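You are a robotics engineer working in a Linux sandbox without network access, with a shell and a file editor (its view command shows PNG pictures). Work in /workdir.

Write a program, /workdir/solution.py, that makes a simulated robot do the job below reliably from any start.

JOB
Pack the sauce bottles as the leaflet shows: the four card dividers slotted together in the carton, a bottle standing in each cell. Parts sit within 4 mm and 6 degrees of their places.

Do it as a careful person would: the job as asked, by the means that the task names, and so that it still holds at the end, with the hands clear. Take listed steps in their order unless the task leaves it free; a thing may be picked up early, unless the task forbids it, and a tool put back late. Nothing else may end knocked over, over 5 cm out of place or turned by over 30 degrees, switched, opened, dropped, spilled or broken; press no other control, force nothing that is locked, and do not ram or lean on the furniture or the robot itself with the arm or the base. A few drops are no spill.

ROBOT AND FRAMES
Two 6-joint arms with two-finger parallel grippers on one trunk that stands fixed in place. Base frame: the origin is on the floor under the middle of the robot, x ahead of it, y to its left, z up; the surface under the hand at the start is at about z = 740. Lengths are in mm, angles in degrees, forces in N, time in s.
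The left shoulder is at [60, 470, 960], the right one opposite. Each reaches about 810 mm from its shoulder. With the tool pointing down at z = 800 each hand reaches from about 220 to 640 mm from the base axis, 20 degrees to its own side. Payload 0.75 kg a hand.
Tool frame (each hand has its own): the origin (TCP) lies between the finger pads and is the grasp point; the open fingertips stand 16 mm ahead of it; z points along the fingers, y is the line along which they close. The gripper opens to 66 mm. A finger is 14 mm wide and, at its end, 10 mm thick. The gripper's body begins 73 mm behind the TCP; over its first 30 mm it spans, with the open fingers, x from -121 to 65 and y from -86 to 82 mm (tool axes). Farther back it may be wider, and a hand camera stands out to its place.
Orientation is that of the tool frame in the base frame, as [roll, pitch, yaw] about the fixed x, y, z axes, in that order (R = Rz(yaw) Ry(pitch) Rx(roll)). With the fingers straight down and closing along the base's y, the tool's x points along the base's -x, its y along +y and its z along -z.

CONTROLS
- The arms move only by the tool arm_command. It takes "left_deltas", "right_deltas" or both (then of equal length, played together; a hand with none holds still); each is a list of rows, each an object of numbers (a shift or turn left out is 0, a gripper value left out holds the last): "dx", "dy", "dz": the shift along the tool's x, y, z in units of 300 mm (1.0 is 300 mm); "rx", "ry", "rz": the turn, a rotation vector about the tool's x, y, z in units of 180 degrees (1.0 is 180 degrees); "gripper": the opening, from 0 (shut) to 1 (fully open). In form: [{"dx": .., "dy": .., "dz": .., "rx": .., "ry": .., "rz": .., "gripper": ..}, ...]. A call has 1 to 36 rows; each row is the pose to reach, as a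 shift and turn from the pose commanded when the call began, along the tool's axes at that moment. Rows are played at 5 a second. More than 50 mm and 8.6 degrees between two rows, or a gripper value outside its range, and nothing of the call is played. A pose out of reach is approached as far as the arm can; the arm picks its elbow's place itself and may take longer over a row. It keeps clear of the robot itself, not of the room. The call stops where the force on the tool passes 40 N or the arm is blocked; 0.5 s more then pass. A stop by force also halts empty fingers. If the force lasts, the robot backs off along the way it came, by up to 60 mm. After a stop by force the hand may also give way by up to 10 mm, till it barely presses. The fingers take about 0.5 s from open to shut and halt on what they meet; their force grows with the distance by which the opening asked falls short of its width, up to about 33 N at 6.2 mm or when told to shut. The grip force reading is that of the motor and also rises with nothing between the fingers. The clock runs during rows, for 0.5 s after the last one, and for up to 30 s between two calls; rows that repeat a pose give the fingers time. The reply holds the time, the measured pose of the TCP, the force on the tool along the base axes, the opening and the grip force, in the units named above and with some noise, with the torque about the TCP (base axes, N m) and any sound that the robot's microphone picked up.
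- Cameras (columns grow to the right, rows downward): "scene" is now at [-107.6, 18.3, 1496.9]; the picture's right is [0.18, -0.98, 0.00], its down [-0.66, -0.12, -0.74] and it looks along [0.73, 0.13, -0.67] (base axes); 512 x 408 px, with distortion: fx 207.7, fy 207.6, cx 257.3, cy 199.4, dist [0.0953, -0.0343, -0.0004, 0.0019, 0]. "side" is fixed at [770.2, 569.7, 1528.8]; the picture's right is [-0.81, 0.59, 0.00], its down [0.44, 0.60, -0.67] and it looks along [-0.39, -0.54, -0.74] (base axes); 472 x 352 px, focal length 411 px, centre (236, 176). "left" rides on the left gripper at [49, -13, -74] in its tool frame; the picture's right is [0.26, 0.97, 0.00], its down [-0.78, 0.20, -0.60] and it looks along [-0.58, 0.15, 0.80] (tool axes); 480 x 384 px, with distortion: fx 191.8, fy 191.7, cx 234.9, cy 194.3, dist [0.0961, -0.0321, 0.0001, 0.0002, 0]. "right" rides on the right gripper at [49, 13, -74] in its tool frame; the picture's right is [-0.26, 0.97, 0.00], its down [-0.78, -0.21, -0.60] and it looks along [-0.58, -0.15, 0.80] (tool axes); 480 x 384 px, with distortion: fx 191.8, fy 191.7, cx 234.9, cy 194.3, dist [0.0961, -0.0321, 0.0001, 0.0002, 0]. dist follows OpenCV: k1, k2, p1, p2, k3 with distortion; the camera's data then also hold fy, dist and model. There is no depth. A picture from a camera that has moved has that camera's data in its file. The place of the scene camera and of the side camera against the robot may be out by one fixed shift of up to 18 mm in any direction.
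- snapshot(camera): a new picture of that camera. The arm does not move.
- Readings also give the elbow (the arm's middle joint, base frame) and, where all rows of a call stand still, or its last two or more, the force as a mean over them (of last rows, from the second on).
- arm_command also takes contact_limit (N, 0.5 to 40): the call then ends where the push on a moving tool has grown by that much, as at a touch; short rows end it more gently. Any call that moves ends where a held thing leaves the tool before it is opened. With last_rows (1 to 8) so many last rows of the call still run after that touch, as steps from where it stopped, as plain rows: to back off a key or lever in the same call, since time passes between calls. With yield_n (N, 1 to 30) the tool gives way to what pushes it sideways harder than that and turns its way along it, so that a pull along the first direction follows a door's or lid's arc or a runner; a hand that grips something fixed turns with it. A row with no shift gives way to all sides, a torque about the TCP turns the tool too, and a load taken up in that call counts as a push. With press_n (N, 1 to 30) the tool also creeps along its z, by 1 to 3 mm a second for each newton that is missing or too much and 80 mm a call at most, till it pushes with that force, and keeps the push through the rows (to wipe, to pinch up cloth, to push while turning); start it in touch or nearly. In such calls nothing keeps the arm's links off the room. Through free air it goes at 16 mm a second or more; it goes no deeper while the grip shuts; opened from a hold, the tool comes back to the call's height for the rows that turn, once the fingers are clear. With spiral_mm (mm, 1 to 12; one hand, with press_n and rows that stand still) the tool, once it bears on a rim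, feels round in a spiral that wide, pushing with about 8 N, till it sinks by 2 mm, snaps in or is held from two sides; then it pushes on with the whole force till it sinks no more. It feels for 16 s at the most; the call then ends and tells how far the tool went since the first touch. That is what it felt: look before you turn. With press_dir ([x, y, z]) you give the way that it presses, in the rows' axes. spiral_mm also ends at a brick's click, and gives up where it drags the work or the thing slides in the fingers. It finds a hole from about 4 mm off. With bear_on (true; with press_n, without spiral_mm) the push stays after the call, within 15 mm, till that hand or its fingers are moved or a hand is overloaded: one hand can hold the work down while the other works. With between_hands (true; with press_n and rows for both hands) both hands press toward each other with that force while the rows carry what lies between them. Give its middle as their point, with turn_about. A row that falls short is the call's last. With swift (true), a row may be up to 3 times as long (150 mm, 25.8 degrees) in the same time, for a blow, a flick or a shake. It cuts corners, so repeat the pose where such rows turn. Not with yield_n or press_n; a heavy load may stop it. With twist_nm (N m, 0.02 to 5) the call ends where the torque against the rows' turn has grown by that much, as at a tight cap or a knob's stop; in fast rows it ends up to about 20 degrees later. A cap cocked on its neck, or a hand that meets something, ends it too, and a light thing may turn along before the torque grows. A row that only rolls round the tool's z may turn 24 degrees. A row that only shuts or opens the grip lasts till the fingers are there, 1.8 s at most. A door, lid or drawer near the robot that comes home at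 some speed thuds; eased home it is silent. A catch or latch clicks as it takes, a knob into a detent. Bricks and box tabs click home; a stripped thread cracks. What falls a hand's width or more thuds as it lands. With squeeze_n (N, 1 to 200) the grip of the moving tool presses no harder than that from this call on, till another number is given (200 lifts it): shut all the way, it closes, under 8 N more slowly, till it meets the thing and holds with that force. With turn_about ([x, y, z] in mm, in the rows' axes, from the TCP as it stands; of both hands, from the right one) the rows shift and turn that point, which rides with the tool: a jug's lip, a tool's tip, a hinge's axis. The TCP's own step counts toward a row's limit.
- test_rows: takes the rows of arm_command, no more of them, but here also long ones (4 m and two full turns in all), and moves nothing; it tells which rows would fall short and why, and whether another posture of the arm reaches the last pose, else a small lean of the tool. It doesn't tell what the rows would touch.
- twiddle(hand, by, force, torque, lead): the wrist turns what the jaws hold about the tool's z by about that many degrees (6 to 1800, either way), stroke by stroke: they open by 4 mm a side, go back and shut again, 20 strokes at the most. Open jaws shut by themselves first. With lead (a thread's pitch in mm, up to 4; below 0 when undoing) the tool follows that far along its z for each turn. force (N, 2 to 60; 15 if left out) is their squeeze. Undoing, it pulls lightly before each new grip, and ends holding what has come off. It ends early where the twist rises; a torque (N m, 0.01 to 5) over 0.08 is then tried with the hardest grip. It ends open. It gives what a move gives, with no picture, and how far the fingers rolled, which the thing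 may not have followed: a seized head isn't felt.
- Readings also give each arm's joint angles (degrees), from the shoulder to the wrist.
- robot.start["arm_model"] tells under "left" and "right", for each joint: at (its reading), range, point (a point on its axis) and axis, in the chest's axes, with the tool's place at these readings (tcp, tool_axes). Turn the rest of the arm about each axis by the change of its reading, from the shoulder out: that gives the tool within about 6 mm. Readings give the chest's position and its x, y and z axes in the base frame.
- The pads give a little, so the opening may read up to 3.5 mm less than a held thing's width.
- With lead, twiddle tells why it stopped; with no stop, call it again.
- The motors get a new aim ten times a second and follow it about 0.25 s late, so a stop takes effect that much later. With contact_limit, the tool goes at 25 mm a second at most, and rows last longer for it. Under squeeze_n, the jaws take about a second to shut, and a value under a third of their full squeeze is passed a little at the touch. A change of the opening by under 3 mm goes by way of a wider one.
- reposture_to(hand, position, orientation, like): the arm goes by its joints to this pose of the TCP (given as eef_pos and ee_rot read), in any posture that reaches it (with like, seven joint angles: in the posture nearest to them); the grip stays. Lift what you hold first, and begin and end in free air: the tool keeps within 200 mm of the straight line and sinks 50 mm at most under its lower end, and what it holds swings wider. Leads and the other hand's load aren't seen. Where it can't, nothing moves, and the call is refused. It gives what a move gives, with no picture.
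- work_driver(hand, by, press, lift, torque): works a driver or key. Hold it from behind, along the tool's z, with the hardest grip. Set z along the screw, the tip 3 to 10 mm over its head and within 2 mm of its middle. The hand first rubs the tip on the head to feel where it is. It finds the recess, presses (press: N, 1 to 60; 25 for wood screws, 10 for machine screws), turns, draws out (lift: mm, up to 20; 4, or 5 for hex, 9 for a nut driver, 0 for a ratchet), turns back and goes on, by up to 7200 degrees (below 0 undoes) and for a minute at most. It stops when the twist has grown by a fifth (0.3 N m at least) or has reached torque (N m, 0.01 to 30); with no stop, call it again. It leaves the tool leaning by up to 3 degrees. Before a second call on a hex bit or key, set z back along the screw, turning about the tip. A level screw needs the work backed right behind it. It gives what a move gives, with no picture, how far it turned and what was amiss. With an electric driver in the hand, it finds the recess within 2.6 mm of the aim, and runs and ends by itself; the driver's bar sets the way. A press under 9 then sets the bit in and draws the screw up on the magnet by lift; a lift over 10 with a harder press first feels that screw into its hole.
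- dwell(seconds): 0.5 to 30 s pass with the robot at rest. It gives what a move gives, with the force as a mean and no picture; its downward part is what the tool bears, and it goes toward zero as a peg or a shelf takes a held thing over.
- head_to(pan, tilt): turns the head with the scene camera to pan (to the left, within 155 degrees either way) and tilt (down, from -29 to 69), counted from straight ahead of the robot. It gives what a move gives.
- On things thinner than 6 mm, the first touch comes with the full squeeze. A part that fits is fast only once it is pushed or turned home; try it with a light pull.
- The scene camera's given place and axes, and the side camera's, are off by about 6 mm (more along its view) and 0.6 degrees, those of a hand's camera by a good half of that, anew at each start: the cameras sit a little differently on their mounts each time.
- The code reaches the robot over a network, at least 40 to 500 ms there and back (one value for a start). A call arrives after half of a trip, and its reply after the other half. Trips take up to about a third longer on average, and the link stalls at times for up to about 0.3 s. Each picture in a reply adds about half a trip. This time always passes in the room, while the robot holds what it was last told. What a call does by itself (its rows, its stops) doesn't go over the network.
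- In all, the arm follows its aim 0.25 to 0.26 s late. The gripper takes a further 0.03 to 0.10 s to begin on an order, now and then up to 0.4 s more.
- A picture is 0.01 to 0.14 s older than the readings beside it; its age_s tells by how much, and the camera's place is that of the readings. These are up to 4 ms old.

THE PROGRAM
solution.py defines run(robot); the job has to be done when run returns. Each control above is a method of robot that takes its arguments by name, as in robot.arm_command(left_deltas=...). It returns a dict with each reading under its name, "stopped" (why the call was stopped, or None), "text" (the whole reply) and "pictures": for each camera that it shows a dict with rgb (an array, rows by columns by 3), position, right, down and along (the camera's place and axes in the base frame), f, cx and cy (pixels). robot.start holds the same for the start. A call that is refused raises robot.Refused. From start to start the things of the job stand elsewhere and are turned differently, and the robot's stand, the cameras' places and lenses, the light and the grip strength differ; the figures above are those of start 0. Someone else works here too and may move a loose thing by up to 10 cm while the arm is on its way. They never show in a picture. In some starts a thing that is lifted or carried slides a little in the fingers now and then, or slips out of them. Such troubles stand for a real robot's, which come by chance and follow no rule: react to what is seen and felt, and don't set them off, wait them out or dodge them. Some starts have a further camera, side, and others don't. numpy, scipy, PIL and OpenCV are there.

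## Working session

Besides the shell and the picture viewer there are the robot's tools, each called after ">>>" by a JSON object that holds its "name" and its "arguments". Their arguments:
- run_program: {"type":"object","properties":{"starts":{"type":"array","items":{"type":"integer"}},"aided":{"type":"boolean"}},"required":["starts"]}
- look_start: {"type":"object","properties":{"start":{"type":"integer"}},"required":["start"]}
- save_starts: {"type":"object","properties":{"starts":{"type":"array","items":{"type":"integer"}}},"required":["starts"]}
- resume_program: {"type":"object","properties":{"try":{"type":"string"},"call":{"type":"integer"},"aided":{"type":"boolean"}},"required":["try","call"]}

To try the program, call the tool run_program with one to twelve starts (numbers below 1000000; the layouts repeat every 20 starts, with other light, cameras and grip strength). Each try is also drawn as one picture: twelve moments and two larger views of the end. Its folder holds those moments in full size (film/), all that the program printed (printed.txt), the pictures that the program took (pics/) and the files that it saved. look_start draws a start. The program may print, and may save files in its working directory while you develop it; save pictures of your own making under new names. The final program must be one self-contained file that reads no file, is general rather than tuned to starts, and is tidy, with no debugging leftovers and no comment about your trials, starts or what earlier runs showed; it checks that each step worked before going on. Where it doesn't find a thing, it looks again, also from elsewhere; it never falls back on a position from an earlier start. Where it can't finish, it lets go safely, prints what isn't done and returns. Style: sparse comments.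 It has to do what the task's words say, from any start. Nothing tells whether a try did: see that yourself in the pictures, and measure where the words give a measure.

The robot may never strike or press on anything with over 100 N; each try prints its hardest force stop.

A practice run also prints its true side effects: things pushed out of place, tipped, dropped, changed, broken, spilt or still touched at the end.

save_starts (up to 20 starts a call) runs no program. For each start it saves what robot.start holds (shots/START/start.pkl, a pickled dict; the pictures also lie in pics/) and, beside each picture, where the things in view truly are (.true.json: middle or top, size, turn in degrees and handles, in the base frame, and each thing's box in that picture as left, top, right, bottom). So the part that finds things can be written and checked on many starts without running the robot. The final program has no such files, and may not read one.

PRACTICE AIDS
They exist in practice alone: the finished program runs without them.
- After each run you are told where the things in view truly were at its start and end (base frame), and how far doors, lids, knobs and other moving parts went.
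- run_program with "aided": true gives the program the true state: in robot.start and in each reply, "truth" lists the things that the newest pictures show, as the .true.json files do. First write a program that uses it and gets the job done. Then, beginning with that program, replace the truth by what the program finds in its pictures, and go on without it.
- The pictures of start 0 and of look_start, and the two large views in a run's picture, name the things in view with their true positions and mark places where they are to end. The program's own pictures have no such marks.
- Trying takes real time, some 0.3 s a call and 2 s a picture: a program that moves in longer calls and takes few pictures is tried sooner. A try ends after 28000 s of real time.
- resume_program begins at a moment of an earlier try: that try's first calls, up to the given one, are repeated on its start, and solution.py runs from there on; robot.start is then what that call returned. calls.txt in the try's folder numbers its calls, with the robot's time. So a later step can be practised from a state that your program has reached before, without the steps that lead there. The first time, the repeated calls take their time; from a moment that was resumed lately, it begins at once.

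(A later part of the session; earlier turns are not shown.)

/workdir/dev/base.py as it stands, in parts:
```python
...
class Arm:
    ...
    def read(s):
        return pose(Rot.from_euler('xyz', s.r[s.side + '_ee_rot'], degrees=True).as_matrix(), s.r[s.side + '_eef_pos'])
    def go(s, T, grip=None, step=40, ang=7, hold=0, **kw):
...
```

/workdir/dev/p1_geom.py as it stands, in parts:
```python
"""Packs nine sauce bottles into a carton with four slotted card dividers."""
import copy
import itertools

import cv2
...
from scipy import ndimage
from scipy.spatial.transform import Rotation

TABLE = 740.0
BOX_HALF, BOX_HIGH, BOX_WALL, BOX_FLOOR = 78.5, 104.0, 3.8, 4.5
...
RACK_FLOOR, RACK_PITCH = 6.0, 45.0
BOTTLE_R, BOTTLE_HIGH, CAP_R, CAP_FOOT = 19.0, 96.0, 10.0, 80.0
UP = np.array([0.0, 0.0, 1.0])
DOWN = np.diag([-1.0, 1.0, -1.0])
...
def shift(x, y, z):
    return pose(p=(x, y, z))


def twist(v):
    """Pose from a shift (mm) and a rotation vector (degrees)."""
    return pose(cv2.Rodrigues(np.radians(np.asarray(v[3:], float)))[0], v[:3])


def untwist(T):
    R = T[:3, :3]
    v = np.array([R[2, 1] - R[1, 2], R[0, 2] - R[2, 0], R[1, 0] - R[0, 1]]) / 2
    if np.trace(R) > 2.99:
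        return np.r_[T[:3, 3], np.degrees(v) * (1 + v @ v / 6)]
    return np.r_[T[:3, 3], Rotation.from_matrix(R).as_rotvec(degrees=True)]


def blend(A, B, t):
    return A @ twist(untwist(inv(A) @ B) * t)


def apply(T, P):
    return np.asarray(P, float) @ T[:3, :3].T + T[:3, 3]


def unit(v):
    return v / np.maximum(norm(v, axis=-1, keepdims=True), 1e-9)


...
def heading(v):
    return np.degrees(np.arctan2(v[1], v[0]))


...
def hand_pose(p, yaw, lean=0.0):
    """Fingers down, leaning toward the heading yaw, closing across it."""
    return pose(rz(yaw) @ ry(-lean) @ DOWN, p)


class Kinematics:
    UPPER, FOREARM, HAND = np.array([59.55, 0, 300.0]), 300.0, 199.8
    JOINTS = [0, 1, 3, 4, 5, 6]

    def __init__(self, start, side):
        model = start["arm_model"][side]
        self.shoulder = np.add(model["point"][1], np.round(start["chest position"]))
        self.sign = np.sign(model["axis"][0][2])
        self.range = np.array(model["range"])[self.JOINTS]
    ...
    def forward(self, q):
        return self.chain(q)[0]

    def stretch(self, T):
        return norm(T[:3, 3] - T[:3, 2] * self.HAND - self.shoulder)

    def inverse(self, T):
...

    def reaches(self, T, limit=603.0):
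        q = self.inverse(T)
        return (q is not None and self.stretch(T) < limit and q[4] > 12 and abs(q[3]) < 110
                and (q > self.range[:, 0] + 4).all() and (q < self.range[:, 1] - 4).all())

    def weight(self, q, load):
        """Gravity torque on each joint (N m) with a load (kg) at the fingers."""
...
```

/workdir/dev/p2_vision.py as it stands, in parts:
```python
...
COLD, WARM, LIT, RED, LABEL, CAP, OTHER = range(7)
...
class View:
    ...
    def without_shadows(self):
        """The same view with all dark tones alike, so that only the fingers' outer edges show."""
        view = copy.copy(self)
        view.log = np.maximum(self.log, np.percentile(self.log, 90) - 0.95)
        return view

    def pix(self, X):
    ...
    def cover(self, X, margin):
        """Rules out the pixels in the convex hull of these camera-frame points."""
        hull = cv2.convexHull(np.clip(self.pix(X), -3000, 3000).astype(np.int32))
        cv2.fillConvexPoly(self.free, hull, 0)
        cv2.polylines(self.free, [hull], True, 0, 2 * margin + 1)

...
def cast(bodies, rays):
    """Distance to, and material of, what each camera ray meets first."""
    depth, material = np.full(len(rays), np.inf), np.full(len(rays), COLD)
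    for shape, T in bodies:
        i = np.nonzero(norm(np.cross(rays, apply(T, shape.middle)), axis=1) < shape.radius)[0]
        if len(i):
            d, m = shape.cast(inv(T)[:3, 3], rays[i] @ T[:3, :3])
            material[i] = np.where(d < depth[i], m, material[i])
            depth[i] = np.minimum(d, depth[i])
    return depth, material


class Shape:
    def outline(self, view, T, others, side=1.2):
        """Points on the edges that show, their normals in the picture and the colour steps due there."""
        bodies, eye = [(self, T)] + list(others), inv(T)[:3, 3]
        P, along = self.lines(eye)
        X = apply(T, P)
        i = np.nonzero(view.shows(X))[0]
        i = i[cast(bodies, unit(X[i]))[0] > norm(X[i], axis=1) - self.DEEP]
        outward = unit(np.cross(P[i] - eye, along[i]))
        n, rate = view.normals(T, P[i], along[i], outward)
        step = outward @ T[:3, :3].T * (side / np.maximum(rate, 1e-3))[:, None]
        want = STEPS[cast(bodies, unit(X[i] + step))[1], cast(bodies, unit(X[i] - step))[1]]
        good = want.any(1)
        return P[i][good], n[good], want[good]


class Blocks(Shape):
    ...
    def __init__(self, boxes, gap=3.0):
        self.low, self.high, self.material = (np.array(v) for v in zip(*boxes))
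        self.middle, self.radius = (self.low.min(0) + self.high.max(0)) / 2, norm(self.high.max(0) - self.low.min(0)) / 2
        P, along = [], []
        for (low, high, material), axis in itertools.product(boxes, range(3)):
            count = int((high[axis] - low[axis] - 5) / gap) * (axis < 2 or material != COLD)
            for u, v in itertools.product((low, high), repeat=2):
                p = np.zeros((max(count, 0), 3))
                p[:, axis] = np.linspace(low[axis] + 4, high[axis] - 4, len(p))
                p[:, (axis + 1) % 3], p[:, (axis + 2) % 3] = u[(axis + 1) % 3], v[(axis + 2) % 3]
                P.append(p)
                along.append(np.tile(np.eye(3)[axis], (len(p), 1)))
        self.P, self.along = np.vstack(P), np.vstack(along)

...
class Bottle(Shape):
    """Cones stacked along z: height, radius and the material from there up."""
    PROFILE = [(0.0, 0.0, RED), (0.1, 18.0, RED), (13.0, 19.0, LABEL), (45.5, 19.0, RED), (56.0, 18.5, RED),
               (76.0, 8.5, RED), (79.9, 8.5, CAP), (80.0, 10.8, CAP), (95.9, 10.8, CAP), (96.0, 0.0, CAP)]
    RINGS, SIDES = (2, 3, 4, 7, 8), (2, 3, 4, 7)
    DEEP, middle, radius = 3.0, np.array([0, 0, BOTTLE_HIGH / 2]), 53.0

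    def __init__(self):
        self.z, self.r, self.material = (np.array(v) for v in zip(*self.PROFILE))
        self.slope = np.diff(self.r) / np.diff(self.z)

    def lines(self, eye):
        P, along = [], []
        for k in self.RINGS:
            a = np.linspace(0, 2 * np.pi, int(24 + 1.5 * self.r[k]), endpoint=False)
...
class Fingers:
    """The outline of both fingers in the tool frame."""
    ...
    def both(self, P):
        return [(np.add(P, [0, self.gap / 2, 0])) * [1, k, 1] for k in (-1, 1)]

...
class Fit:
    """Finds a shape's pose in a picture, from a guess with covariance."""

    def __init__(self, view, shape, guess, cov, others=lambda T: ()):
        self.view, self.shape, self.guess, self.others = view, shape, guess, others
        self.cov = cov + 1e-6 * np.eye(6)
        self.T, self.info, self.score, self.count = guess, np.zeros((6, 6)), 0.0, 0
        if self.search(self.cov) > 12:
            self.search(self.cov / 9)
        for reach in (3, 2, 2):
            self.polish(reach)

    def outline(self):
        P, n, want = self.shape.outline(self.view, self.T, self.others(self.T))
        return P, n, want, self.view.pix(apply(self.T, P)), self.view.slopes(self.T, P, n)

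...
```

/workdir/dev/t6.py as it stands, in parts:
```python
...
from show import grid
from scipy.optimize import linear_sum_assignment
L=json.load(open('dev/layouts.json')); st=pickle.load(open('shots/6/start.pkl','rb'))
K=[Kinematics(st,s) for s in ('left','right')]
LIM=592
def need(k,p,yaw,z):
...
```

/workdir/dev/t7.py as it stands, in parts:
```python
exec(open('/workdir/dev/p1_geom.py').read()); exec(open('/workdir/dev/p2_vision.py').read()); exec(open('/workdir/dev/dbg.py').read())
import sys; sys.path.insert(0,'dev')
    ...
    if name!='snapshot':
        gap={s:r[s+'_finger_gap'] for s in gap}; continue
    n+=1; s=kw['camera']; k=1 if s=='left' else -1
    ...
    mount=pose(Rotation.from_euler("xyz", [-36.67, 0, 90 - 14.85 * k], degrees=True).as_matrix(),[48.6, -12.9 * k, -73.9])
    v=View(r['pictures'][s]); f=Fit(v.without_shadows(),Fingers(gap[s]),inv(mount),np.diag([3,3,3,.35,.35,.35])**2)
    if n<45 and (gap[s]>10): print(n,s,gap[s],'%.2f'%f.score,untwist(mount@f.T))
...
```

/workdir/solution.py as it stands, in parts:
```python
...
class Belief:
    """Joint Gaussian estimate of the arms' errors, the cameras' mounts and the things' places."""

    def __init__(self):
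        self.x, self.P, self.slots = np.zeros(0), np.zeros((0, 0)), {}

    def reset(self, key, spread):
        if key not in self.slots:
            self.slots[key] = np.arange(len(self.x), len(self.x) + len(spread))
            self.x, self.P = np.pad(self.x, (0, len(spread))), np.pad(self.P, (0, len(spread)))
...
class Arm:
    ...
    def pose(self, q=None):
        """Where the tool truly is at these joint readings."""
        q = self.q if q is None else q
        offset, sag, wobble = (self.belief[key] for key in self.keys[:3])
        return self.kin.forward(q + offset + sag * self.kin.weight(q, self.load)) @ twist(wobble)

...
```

View /workdir/pics/v2.png

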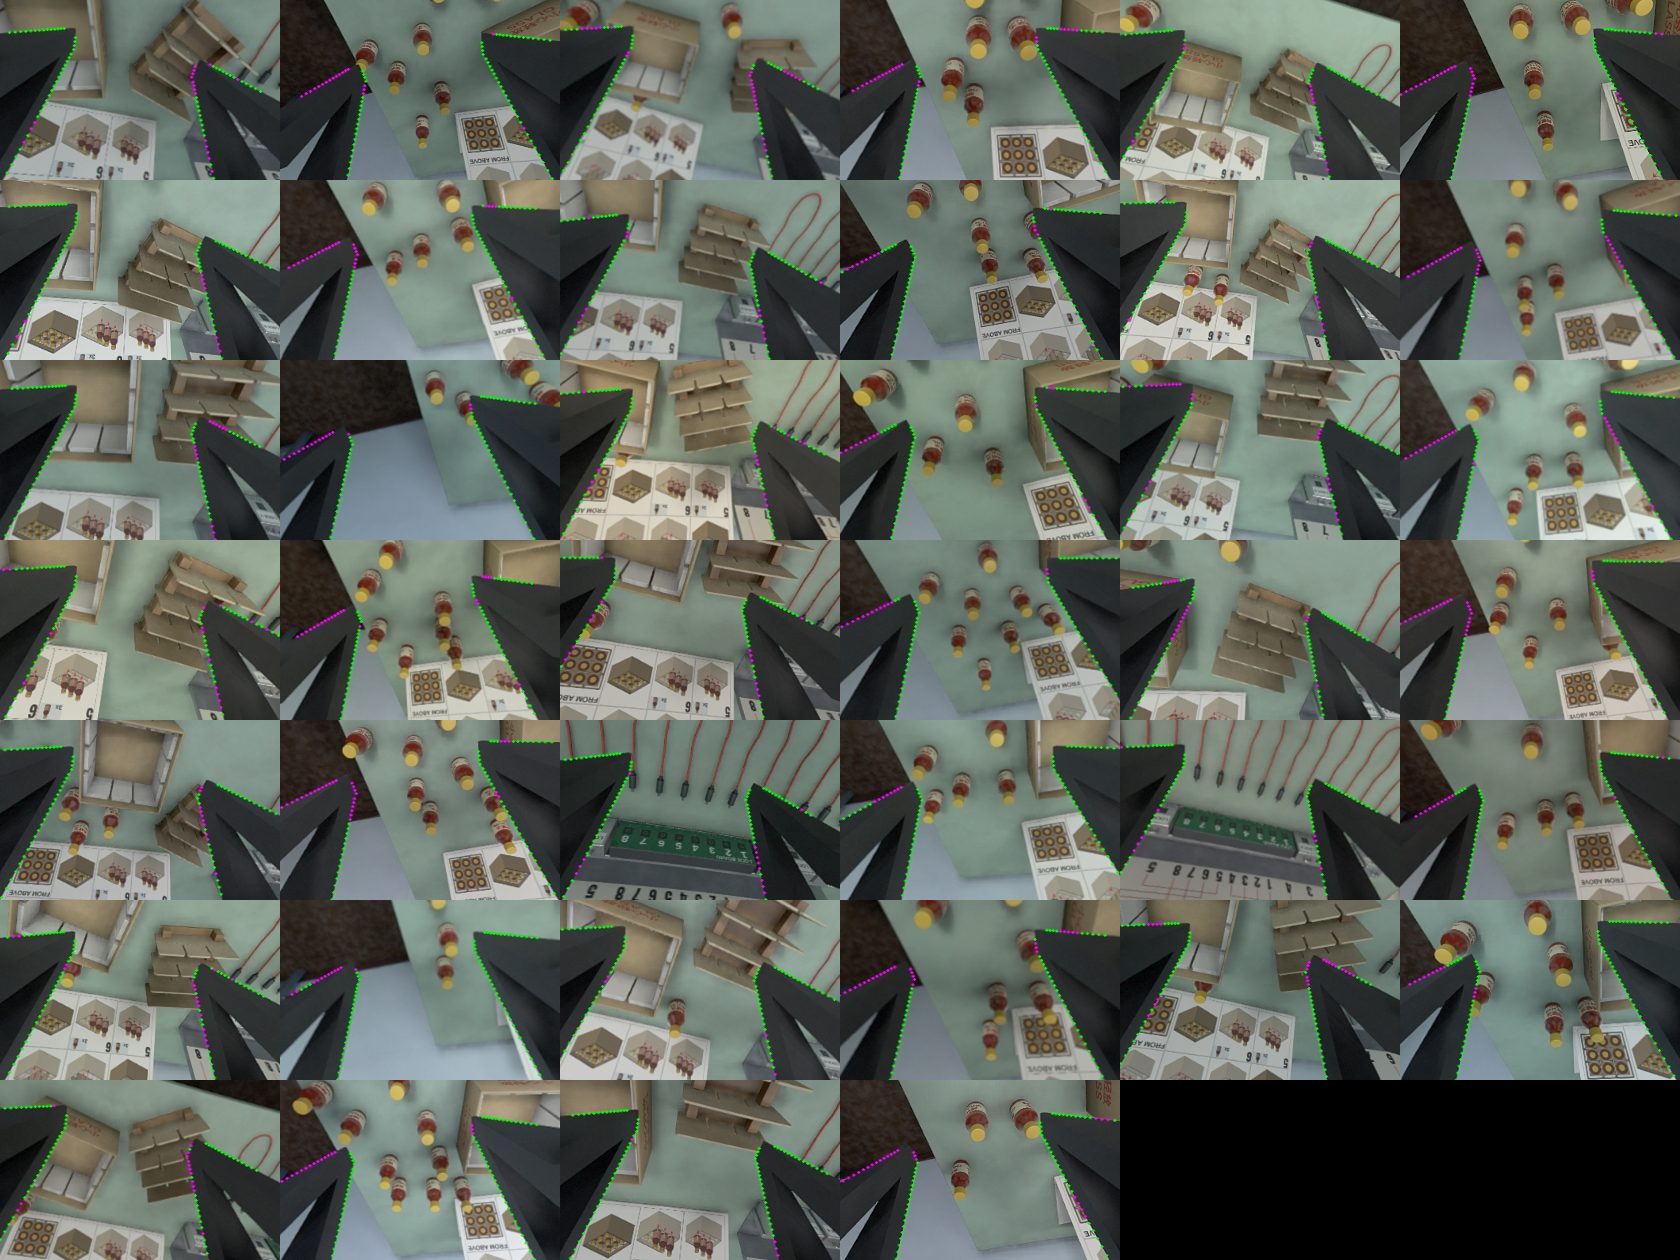

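```bash
cd /workdir
cat > dev/p3_world.py <<'E'
class Trouble(Exception):
    pass


class Belief:
    """Joint Gaussian estimate of the arms' errors, the cameras' mounts and the things' places."""

    def __init__(self):
        self.x, self.P, self.slots = np.zeros(0), np.zeros((0, 0)), {}

    def reset(self, key, spread):
        if key not in self.slots:
            self.slots[key] = np.arange(len(self.x), len(self.x) + len(spread))
            self.x, self.P = np.pad(self.x, (0, len(spread))), np.pad(self.P, (0, len(spread)))
        i = self.slots[key]
        self.x[i], self.P[i], self.P[:, i] = 0, 0, 0
        self.P[i, i] = np.square(spread)

    def loosen(self, key, spread):
        i = self.slots[key]
        self.P[i, i] += np.square(spread)

    def fade(self, key, keep, spread):
        i = self.slots[key]
        self.x[i] *= keep
        self.P[i] *= keep
        self.P[:, i] *= keep
        self.P[i, i] += (1 - keep ** 2) * np.square(spread)

    def __getitem__(self, key):
        return self.x[self.slots[key]]

    def fit(self, view, shape, function, keys, others=()):
        """Fits a shape whose pose in the camera's frame is a function of the state."""
        T = function()
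        back, H = inv(T), np.zeros((6, len(self.x)))
        for i in {i for key in keys for i in self.slots[key]}:
            self.x[i] += 0.01
            H[:, i] = untwist(back @ function()) / 0.01
            self.x[i] -= 0.01
        fit = Fit(view, shape, T, H @ self.P @ H.T, others)
        fit.function, fit.H = function, H
        return fit

    def absorb(self, fit):
        gain = self.P @ fit.H.T
        for _ in range(2):
            self.x += gain @ np.linalg.solve(fit.cov, untwist(inv(fit.function()) @ fit.T))
        self.P -= gain @ fit.info @ np.linalg.solve(np.eye(6) + fit.cov @ fit.info, gain.T)
        self.P = (self.P + self.P.T) / 2


class Thing:
    """A rigid thing that stands in the room, or rides with a holder: a hand or another thing."""

    def __init__(self, belief, shape):
        self.belief, self.shape = belief, shape
        self.holder = self.base = self.pivot = None

    def place(self, T, spread, holder=None, pivot=0.0):
        self.holder, self.base, self.pivot = holder, T @ shift(0, 0, pivot), shift(0, 0, -pivot)
        self.belief.reset(self, spread)

    def local(self):
        return self.base @ twist(self.belief[self]) @ self.pivot

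    def pose(self):
        return self.holder.pose() @ self.local() if self.holder else self.local()

    def distance(self, P):
        return self.shape.distance(apply(inv(self.pose()), P))

    @property
    def keys(self):
        return [self] + (self.holder.keys if self.holder else [])

    @property
    def at(self):
        return self.pose()[:3, 3]

    @property
    def yaw(self):
        return heading(self.pose()[:3, 0])


class Head:
    def __init__(self, robot, belief):
        self.robot, self.belief, self.keys, self.given = robot, belief, [self], None
        belief.reset(self, [12, 12, 12, 0.6, 0.6, 0.6])

    def snapshot(self):
        view = View(self.robot.snapshot(camera="scene")["pictures"]["scene"])
        self.belief.loosen(self, [1, 1, 1, 0.05, 0.05, 0.05])
        self.given = view.given
        return view

    def camera(self):
        return self.given @ twist(self.belief[self])


class Arm:
    OPEN = 66.0
    WOBBLE = np.array([1.5, 1.5, 1.5, 0.5, 0.5, 0.5])

    def __init__(self, robot, side, belief):
        self.robot, self.side, self.belief = robot, side, belief
        self.kin = Kinematics(robot.start, side)
        self.way = -self.kin.sign
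        self.mount = pose(Rotation.from_euler("xyz", [-36.67, 0, 90 - 14.85 * self.way], degrees=True).as_matrix(),
                          [48.6, -12.9 * self.way, -73.9])
        self.keys = [side + name for name in (" joints", " sag", " wobble", " mount")]
        spreads = ([0.6, 0.6, 0.9, 2, 2, 2], [0, 0.08, 0.15, 1.5, 1.5, 0], self.WOBBLE, [3, 3, 3, 0.35, 0.35, 0.35])
        for key, spread in zip(self.keys, spreads):
            belief.reset(key, spread)
        self.home = hand_pose((280, 380 * self.way, 1090), -20 * self.way)
        self.load, self.opening, self.held, self.calibrations = 0.0, self.OPEN, None, 0
        # How far each joint trails its command when it last ran backward (row 0) or forward (row 1).
        self.trail = np.array([[0.33, 1.0, 0.75, 0.3, 0.2, 0.33], [-0.33, -0.5, -0.25, -0.3, -0.35, -0.33]])
        self.q = self.command = None
        self.take(robot.start)

    def take(self, reply):
        self.gap = reply[self.side + "_finger_gap"]
        turn = Rotation.from_euler("xyz", reply[self.side + "_ee_rot"], degrees=True)
        self.set_reading(pose(turn.as_matrix(), reply[self.side + "_eef_pos"]))

    def set_reading(self, T):
        q = self.kin.inverse(self.kin.clamp(T, 605.5))
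        if self.q is not None:
            self.belief.fade(self.keys[2], np.exp(-norm(q - self.q) / 60), self.WOBBLE)
        self.read, self.q = T, q

    def pose(self, q=None):
        """Where the tool truly is at these joint readings."""
        q = self.q if q is None else q
        offset, sag, wobble = (self.belief[key] for key in self.keys[:3])
        return self.kin.forward(q + offset + sag * self.kin.weight(q, self.load)) @ twist(wobble)

    def camera_in_hand(self):
        return self.mount @ twist(self.belief[self.keys[3]])

    def camera(self):
        return self.pose() @ self.camera_in_hand()

    def calibrate(self, view):
        fit = self.belief.fit(view.without_shadows(), Fingers(self.gap), lambda: inv(self.camera_in_hand()), self.keys[3:])
        if fit.score > 0.55:
            self.belief.absorb(fit)
            self.calibrations += 1

    def snapshot(self):
        view = View(self.robot.snapshot(camera=self.side)["pictures"][self.side])
        self.set_reading(view.given @ inv(self.mount))
        self.belief.loosen(self.keys[2], self.WOBBLE / 6)
        if self.calibrations < 3 and self.gap > 28:
            self.calibrate(view)
        return view

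    def reading_for(self, T):
        """The pose that is read when the tool is truly at T."""
        reading = self.kin.clamp(T)
        for _ in range(4):
            reading = self.kin.clamp(reading @ inv(self.pose(self.kin.inverse(reading))) @ T)
        return reading

    def reposture(self, T):
        """Goes to an absolute pose, which fixes the commanded pose that later rows count from."""
        self.take(self.robot.reposture_to(hand=self.side, position=T[:3, 3].tolist(),
                                          orientation=Rotation.from_matrix(T[:3, :3]).as_euler("xyz", degrees=True).tolist()))
        self.command = T

    def send(self, poses, **options):
        steps, last = [], self.command
        for T in poses:
            move = untwist(inv(last) @ T)
            count = int(max(norm(move[:3]) / 48, norm(move[3:]) / 8.3)) + 1
            steps += [blend(last, T, (i + 1) / count) for i in range(count)]
            last = T
        while steps:
            moves = (untwist(inv(self.command) @ T) for T in steps[:36])
            values = [np.r_[move[:3] / 300, move[3:] / 180, self.opening / self.OPEN]
                      for move in itertools.takewhile(lambda move: norm(move[3:]) < 170, moves)]
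            rows = [dict(zip(("dx", "dy", "dz", "rx", "ry", "rz", "gripper"), row.tolist())) for row in values]
            reply = self.robot.arm_command(**{self.side + "_deltas": rows}, **options)
            self.command, steps = steps[len(rows) - 1], steps[len(rows):]
            self.take(reply)
            if reply["stopped"]:
                self.command = self.read.copy()
                raise Trouble("the %s arm stopped: %s" % (self.side, reply["stopped"]))

    def lag(self):
        return self.q - self.kin.inverse(self.kin.clamp(self.command, 605.5))

    def go(self, *targets, speed=60.0, opening=None, free=True):
        """Moves in straight lines, leading each joint by what its friction makes it trail."""
        self.opening = self.opening if opening is None else opening
        path, A = [], self.read
        for B in map(self.reading_for, targets):
            step = untwist(inv(A) @ B)
            count = int(max(norm(step[:3]) / speed, norm(step[3:]) / (0.3 * speed)) * 5) + 1
            shares = np.arange(1, count + 1) / count
            if speed > 70 and count > 2:
                shares = np.arange(1, count + 4) / (count + 3)
                shares = 0.4 * shares + 0.3 * (1 - np.cos(np.pi * shares))
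            path += [self.kin.inverse(self.kin.clamp(blend(A, B, t))) for t in shares]
            A = B
        start, last, lag, ways, poses = self.q, self.q, self.lag(), np.zeros(6), []
        for q in path:
            moved = np.abs(q - last) > 0.04
            ways, last = np.where(moved, np.sign(q - last), ways), np.where(moved, q, last)
            lag = np.where(ways > 0, self.trail[1], np.where(ways < 0, self.trail[0], lag))
            poses.append(self.kin.clamp(self.kin.forward(q - lag)))
        self.send(poses)
        if free:
            self.learn(ways, path[-1] - start)

    def learn(self, ways, asked):
        for j in np.nonzero(asked * ways > 0.08)[0]:
            row = int(ways[j] > 0)
            surprise = np.clip(self.lag()[j] - self.trail[row, j], -0.5, 0.5)
            self.trail[row, j] += 0.45 * surprise
            self.trail[1 - row, j] += 0.1 * surprise

    def miss(self, T, points=((0, 0, 8),)):
        """How far these tool points lie beside their places at T, and how far above."""
        offsets = apply(self.pose(), points) - apply(T, points)
        return norm(offsets[:, :2], axis=1).max(), offsets[:, 2].mean()

    def settle(self, T, within, points=((0, 0, 8),)):
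        for _ in range(5):
            beside, above = self.miss(T, points)
            if beside < within and abs(above) < 2.0:
                return
            self.go(T, speed=25)
            within *= 1.12

    def grip(self, opening, **options):
        self.opening = opening
        self.send([self.command] * 2, **options)

    def headroom(self, T):
        """How far the tool must rise from T for it and its load to pass over all things."""
        points = np.vstack([self.held.shape.corners() @ self.held.local()[:3, :3].T + self.held.local()[:3, 3]
                            if self.held else np.zeros((0, 3)), hand_points(self.opening)])
        return max(TABLE + BOX_HIGH + 22 - apply(T, points)[:, 2].min(), 0)

    def rise(self):
        now = self.pose()
        if self.headroom(now) > 4:
            self.go(shift(0, 0, min(self.headroom(now), 30)) @ now, shift(0, 0, self.headroom(now) + 1) @ now)

    def travel(self, T, opening=None):
        """Goes over all things to T, or to the lowest clear place above it."""
        self.rise()
        T = shift(0, 0, self.headroom(T)) @ T
        if norm(untwist(inv(self.pose()) @ T)) > 4 or opening not in (None, self.opening):
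            self.go(T, speed=110 if self.held else 170, opening=opening)

    def park(self):
        if norm(self.pose()[:3, 3] - self.home[:3, 3]) > 40:
            self.travel(self.home)


E
python - <<'E'
s=open('dev/p1_geom.py').read()
s=s.replace('''    def reaches(self, T, limit=603.0):
        q = self.inverse(T)
        return (q is not None and self.stretch(T) < limit and q[4] > 12 and abs(q[3]) < 110
''','''    def clamp(self, T, limit=604.0):
        """T, drawn toward the shoulder as far as the arm's length demands."""
        excess = max(self.stretch(T) - limit, 0)
        return shift(*(-excess * unit(T[:3, 3] - T[:3, 2] * self.HAND - self.shoulder))) @ T

    def reaches(self, T, limit=REACH):
        q = self.inverse(T)
        return (q is not None and self.stretch(T) < limit and q[4] > 14 and abs(q[3]) < 100
''')
s=s.replace("BOTTLE_R, BOTTLE_HIGH, CAP_R, CAP_FOOT = 19.0, 96.0, 10.0, 80.0\n","BOTTLE_R, BOTTLE_HIGH, CAP_WIDE = 19.0, 96.0, 21.6\nREACH = 597.0\n")
s=s.replace('''class Kinematics:''','''@functools.lru_cache(None)
def hand_points(opening):
    """Points on the fingers and on the front of the gripper's body, in the tool frame."""
    z, marks = np.arange(17.0, -54, -5), [-53, -34, -13, 12.7, 18]
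    back, front = np.interp(z, marks, [28, 18, 13.5, 7.9, 6]), np.interp(z, marks, [-27, -21, -14, -4.8, -4])
    thick = np.interp(z, marks, [26, 22, 15, 5, 4])
    fingers = [np.c_[x, way * (opening / 2 + y), z] for x in (back, front, 0 * z) for y in (0 * z, thick) for way in (-1, 1)]
    return np.vstack(fingers + [list(itertools.product(np.linspace(-121, 65, 14), np.linspace(-86, 86, 13), [-73]))])


class Kinematics:''')
s=s.replace("import copy\n","import copy\nimport functools\n").replace("from scipy.spatial.transform","from scipy.optimize import linear_sum_assignment\nfrom scipy.spatial import Delaunay\nfrom scipy.spatial.distance import cdist\nfrom scipy.spatial.transform")
open('dev/p1_geom.py','w').write(s)
s=open('dev/p2_vision.py').read()
s=s.replace("cov, others=lambda T: ()):","cov, others=()):").replace("self.others(self.T))","self.others)")
s=s.replace('''        self.middle, self.radius = (self.low.min(0) + self.high.max(0)) / 2, norm(self.high.max(0) - self.low.min(0)) / 2
''','''        self.bounds = np.array([self.low.min(0), self.high.max(0)])
''')
s=s.replace('''    DEEP, middle, radius = 3.0, np.array([0, 0, BOTTLE_HIGH / 2]), 53.0
''','''    DEEP = 3.0
    bounds = np.array([[-BOTTLE_R, -BOTTLE_R, 0], [BOTTLE_R, BOTTLE_R, BOTTLE_HIGH]])
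''')
s=s.replace('''        i = np.nonzero(norm(np.cross(rays, apply(T, shape.middle)), axis=1) < shape.radius)[0]
''','''        low, high = apply(T, shape.bounds)
        i = np.nonzero(norm(np.cross(rays, low + high), axis=1) < norm(high - low))[0]
''')
s=s.replace('''class Shape:
''','''class Shape:
    def corners(self):
        return np.array(list(itertools.product(*self.bounds.T)))

''')
s=s.replace('''(13.0, 19.0, LABEL), (45.5, 19.0, RED), (56.0, 18.5, RED),
               (76.0, 8.5, RED), (79.9, 8.5, CAP), (80.0, 10.8, CAP)''','''(13.1, 19.0, LABEL), (45.7, 19.0, RED), (55.8, 18.4, RED),
               (76.0, 8.3, RED), (79.7, 8.3, CAP), (79.8, 10.8, CAP)''')
s=s.replace('''        hull = cv2.convexHull(np.clip(self.pix(X), -3000, 3000).astype(np.int32))
''','''        X = X[(X[:, 2] > 10) & (norm(X[:, :2], axis=1) < 2.5 * X[:, 2])]
        if len(X) < 3:
            return
        hull = cv2.convexHull(self.pix(X).astype(np.int32))
''')
open('dev/p2_vision.py','w').write(s)
E
grep -n "def cover" -A10 dev/p2_vision.py; python - <<'E'
exec(open('/workdir/dev/p1_geom.py').read()); exec(open('/workdir/dev/p2_vision.py').read())
mount=pose(Rotation.from_euler("xyz", [-36.67, 0, 90 - 14.85], degrees=True).as_matrix(),[48.6, -12.9, -73.9])
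for g in (2,66):
  for part in Fingers.PARTS:
    for P in Fingers(g).both(part):
        X=apply(inv(mount),P); print(g,X[:,2].round(),(norm(X[:,:2],axis=1)/X[:,2]).round(1))
E
```

```text
62:    def cover(self, X, margin):
63-        """Rules out the pixels in the convex hull of these camera-frame points."""
64-        X = X[(X[:, 2] > 10) & (norm(X[:, :2], axis=1) < 2.5 * X[:, 2])]
65-        if len(X) < 3:
66-            return
67-        hull = cv2.convexHull(self.pix(X).astype(np.int32))
68-        cv2.fillConvexPoly(self.free, hull, 0)
69-        cv2.polylines(self.free, [hull], True, 0, 2 * margin + 1)
70-
71-    def normals(self, T, P, along, outward):
72-        """Picture normals of edges through P, on the side that outward points to."""
2 [ 99. 106.  97. 105.  51.  48.  62.  59.] [0.2 0.1 0.2 0.1 0.  0.4 0.8 0.9]
2 [ 99. 107.  99. 107.  52.  55.  64.  67.] [0.2 0.1 0.2 0.1 0.2 0.5 0.8 0.8]
2 [51. 48. 41. 38. 34. 31. 29. 26. 62. 59. 40. 37.] [0.  0.4 0.1 0.5 0.1 0.6 0.5 0.9 0.8 0.9 1.4 1.6]
2 [52. 55. 43. 46. 36. 38. 31. 34. 64. 67. 41. 45.] [0.2 0.5 0.3 0.7 0.4 0.8 0.7 1.1 0.8 0.8 1.4 1.5]
66 [ 94. 101.  92. 100.  46.  43.  57.  54.] [0.4 0.4 0.5 0.4 0.7 1.1 1.  1.3]
66 [104. 112. 104. 111.  57.  60.  69.  72.] [0.4 0.3 0.4 0.3 0.7 1.  0.9 1.1]
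66 [46. 43. 37. 33. 29. 26. 24. 21. 57. 54. 35. 32.] [0.7 1.2 0.8 1.5 1.  1.9 1.4 2.5 1.  1.4 1.8 2.4]
66 [57. 60. 48. 51. 40. 43. 36. 39. 69. 72. 46. 50.] [0.7 1.  0.9 1.2 1.1 1.5 1.4 1.8 0.9 1.1 1.5 1.7]
```

```bash
cd /workdir; ls dev; wc -l dev/p*.py; cat dev/p1_geom.py
```

```text
base.py
dbg.py
e1.py
e2.py
e3.py
g.py
layouts.json
p1_geom.py
p2_vision.py
p3_world.py
show.py
t1.py
t2.py
t3.py
t4.py
t5.py
t6.py
t7.py
t8.py
vis0.py
  163 dev/p1_geom.py
  368 dev/p2_vision.py
  263 dev/p3_world.py
  794 total
"""Packs nine sauce bottles into a carton with four slotted card dividers."""
import copy
import functools
import itertools

import cv2
import numpy as np
from numpy.linalg import inv, norm
from scipy import ndimage
from scipy.optimize import linear_sum_assignment
from scipy.spatial import Delaunay
from scipy.spatial.distance import cdist
from scipy.spatial.transform import Rotation

TABLE = 740.0
BOX_HALF, BOX_HIGH, BOX_WALL, BOX_FLOOR = 78.5, 104.0, 3.8, 4.5
PAD_FACE, PAD_TOP, PITCH, SLIT = 67.5, 85.5, 46.0, 4.0
CARD_HALF, CARD_HIGH, CARD_THICK = 73.0, 80.0, 3.0
RACK_FLOOR, RACK_PITCH = 6.0, 45.0
BOTTLE_R, BOTTLE_HIGH, CAP_WIDE = 19.0, 96.0, 21.6
REACH = 597.0
UP = np.array([0.0, 0.0, 1.0])
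DOWN = np.diag([-1.0, 1.0, -1.0])


def rz(deg):
    c, s = np.cos(np.radians(deg)), np.sin(np.radians(deg))
    return np.array([[c, -s, 0], [s, c, 0], [0, 0, 1]])


def ry(deg):
    c, s = np.cos(np.radians(deg)), np.sin(np.radians(deg))
    return np.array([[c, 0, s], [0, 1, 0], [-s, 0, c]])


def pose(R=np.eye(3), p=(0, 0, 0)):
    T = np.eye(4)
    T[:3, :3], T[:3, 3] = R, p
    return T


def shift(x, y, z):
    return pose(p=(x, y, z))


def twist(v):
    """Pose from a shift (mm) and a rotation vector (degrees)."""
    return pose(cv2.Rodrigues(np.radians(np.asarray(v[3:], float)))[0], v[:3])


def untwist(T):
    R = T[:3, :3]
    v = np.array([R[2, 1] - R[1, 2], R[0, 2] - R[2, 0], R[1, 0] - R[0, 1]]) / 2
    if np.trace(R) > 2.99:
        return np.r_[T[:3, 3], np.degrees(v) * (1 + v @ v / 6)]
    return np.r_[T[:3, 3], Rotation.from_matrix(R).as_rotvec(degrees=True)]


def blend(A, B, t):
    return A @ twist(untwist(inv(A) @ B) * t)


def apply(T, P):
    return np.asarray(P, float) @ T[:3, :3].T + T[:3, 3]


def unit(v):
    return v / np.maximum(norm(v, axis=-1, keepdims=True), 1e-9)


def wrap(deg, period=360.0):
    return (deg + period / 2) % period - period / 2


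def heading(v):
    return np.degrees(np.arctan2(v[1], v[0]))


def tilt(T):
    return np.degrees(np.arccos(np.clip(T[2, 2], -1, 1)))


def hand_pose(p, yaw, lean=0.0):
    """Fingers down, leaning toward the heading yaw, closing across it."""
    return pose(rz(yaw) @ ry(-lean) @ DOWN, p)


@functools.lru_cache(None)
def hand_points(opening):
    """Points on the fingers and on the front of the gripper's body, in the tool frame."""
    z, marks = np.arange(17.0, -54, -5), [-53, -34, -13, 12.7, 18]
    back, front = np.interp(z, marks, [28, 18, 13.5, 7.9, 6]), np.interp(z, marks, [-27, -21, -14, -4.8, -4])
    thick = np.interp(z, marks, [26, 22, 15, 5, 4])
    fingers = [np.c_[x, way * (opening / 2 + y), z] for x in (back, front, 0 * z) for y in (0 * z, thick) for way in (-1, 1)]
    return np.vstack(fingers + [list(itertools.product(np.linspace(-121, 65, 14), np.linspace(-86, 86, 13), [-73]))])


class Kinematics:
    UPPER, FOREARM, HAND = np.array([59.55, 0, 300.0]), 300.0, 199.8
    JOINTS = [0, 1, 3, 4, 5, 6]

    def __init__(self, start, side):
        model = start["arm_model"][side]
        self.shoulder = np.add(model["point"][1], np.round(start["chest position"]))
        self.sign = np.sign(model["axis"][0][2])
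        self.range = np.array(model["range"])[self.JOINTS]

    def chain(self, q):
        """Tool pose, joint axes and a point on each axis."""
        s = self.sign
        R0 = rz(s * q[0])
        elbow = self.shoulder + R0 @ ry(q[1]) @ self.UPPER
        R1 = R0 @ ry(q[1] + q[2])
        wrist = elbow + R1[:, 2] * self.FOREARM
        R2 = R1 @ rz(s * q[3])
        R3 = R2 @ ry(q[4]) @ rz(s * q[5])
        axes = np.array([s * UP, R0[:, 1], R0[:, 1], s * R1[:, 2], R2[:, 1], s * R3[:, 2]])
        points = np.array([self.shoulder, self.shoulder, elbow, wrist, wrist, wrist])
        return pose(R3, wrist + R3[:, 2] * self.HAND), axes, points

    def forward(self, q):
        return self.chain(q)[0]

    def stretch(self, T):
        return norm(T[:3, 3] - T[:3, 2] * self.HAND - self.shoulder)

    def inverse(self, T):
        w = T[:3, 3] - T[:3, 2] * self.HAND - self.shoulder
        a, b, d = norm(self.UPPER), self.FOREARM, norm(w)
        if not 100 < d < a + b:
            return None
        bend = np.arccos((d * d - a * a - b * b) / (2 * a * b))
        upper = np.arctan2(norm(w[:2]), w[2]) - np.arctan2(b * np.sin(bend), a + b * np.cos(bend))
        offset = np.arctan2(self.UPPER[0], self.UPPER[2])
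        q1, q2 = np.degrees([upper - offset, bend + offset])
        R = (rz(heading(w)) @ ry(q1 + q2)).T @ T[:3, :3]
        q4 = np.degrees(np.arccos(np.clip(R[2, 2], -1, 1)))
        s = self.sign
        return np.array([s * heading(w), q1, q2, s * heading(R[:, 2]), q4, s * heading([-R[2, 0], R[2, 1]])])

    def clamp(self, T, limit=604.0):
        """T, drawn toward the shoulder as far as the arm's length demands."""
        excess = max(self.stretch(T) - limit, 0)
        return shift(*(-excess * unit(T[:3, 3] - T[:3, 2] * self.HAND - self.shoulder))) @ T

    def reaches(self, T, limit=REACH):
        q = self.inverse(T)
        return (q is not None and self.stretch(T) < limit and q[4] > 14 and abs(q[3]) < 100
                and (q > self.range[:, 0] + 4).all() and (q < self.range[:, 1] - 4).all())

    def weight(self, q, load):
        """Gravity torque on each joint (N m) with a load (kg) at the fingers."""
        T, axes, points = self.chain(q)
        elbow, wrist = points[2], points[3]
        parts = [(0.9, (self.shoulder + elbow) / 2, 2), (0.8, (elbow + wrist) / 2, 3),
                 (0.9, wrist + T[:3, 2] * 90, 6), (load, T[:3, 3], 6)]
        torque = np.zeros(6)
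        for mass, at, n in parts:
            arm = at - points[:n]
            torque[:n] += mass * 0.00981 * (axes[:n, 1] * arm[:, 0] - axes[:n, 0] * arm[:, 1])
        return torque
```

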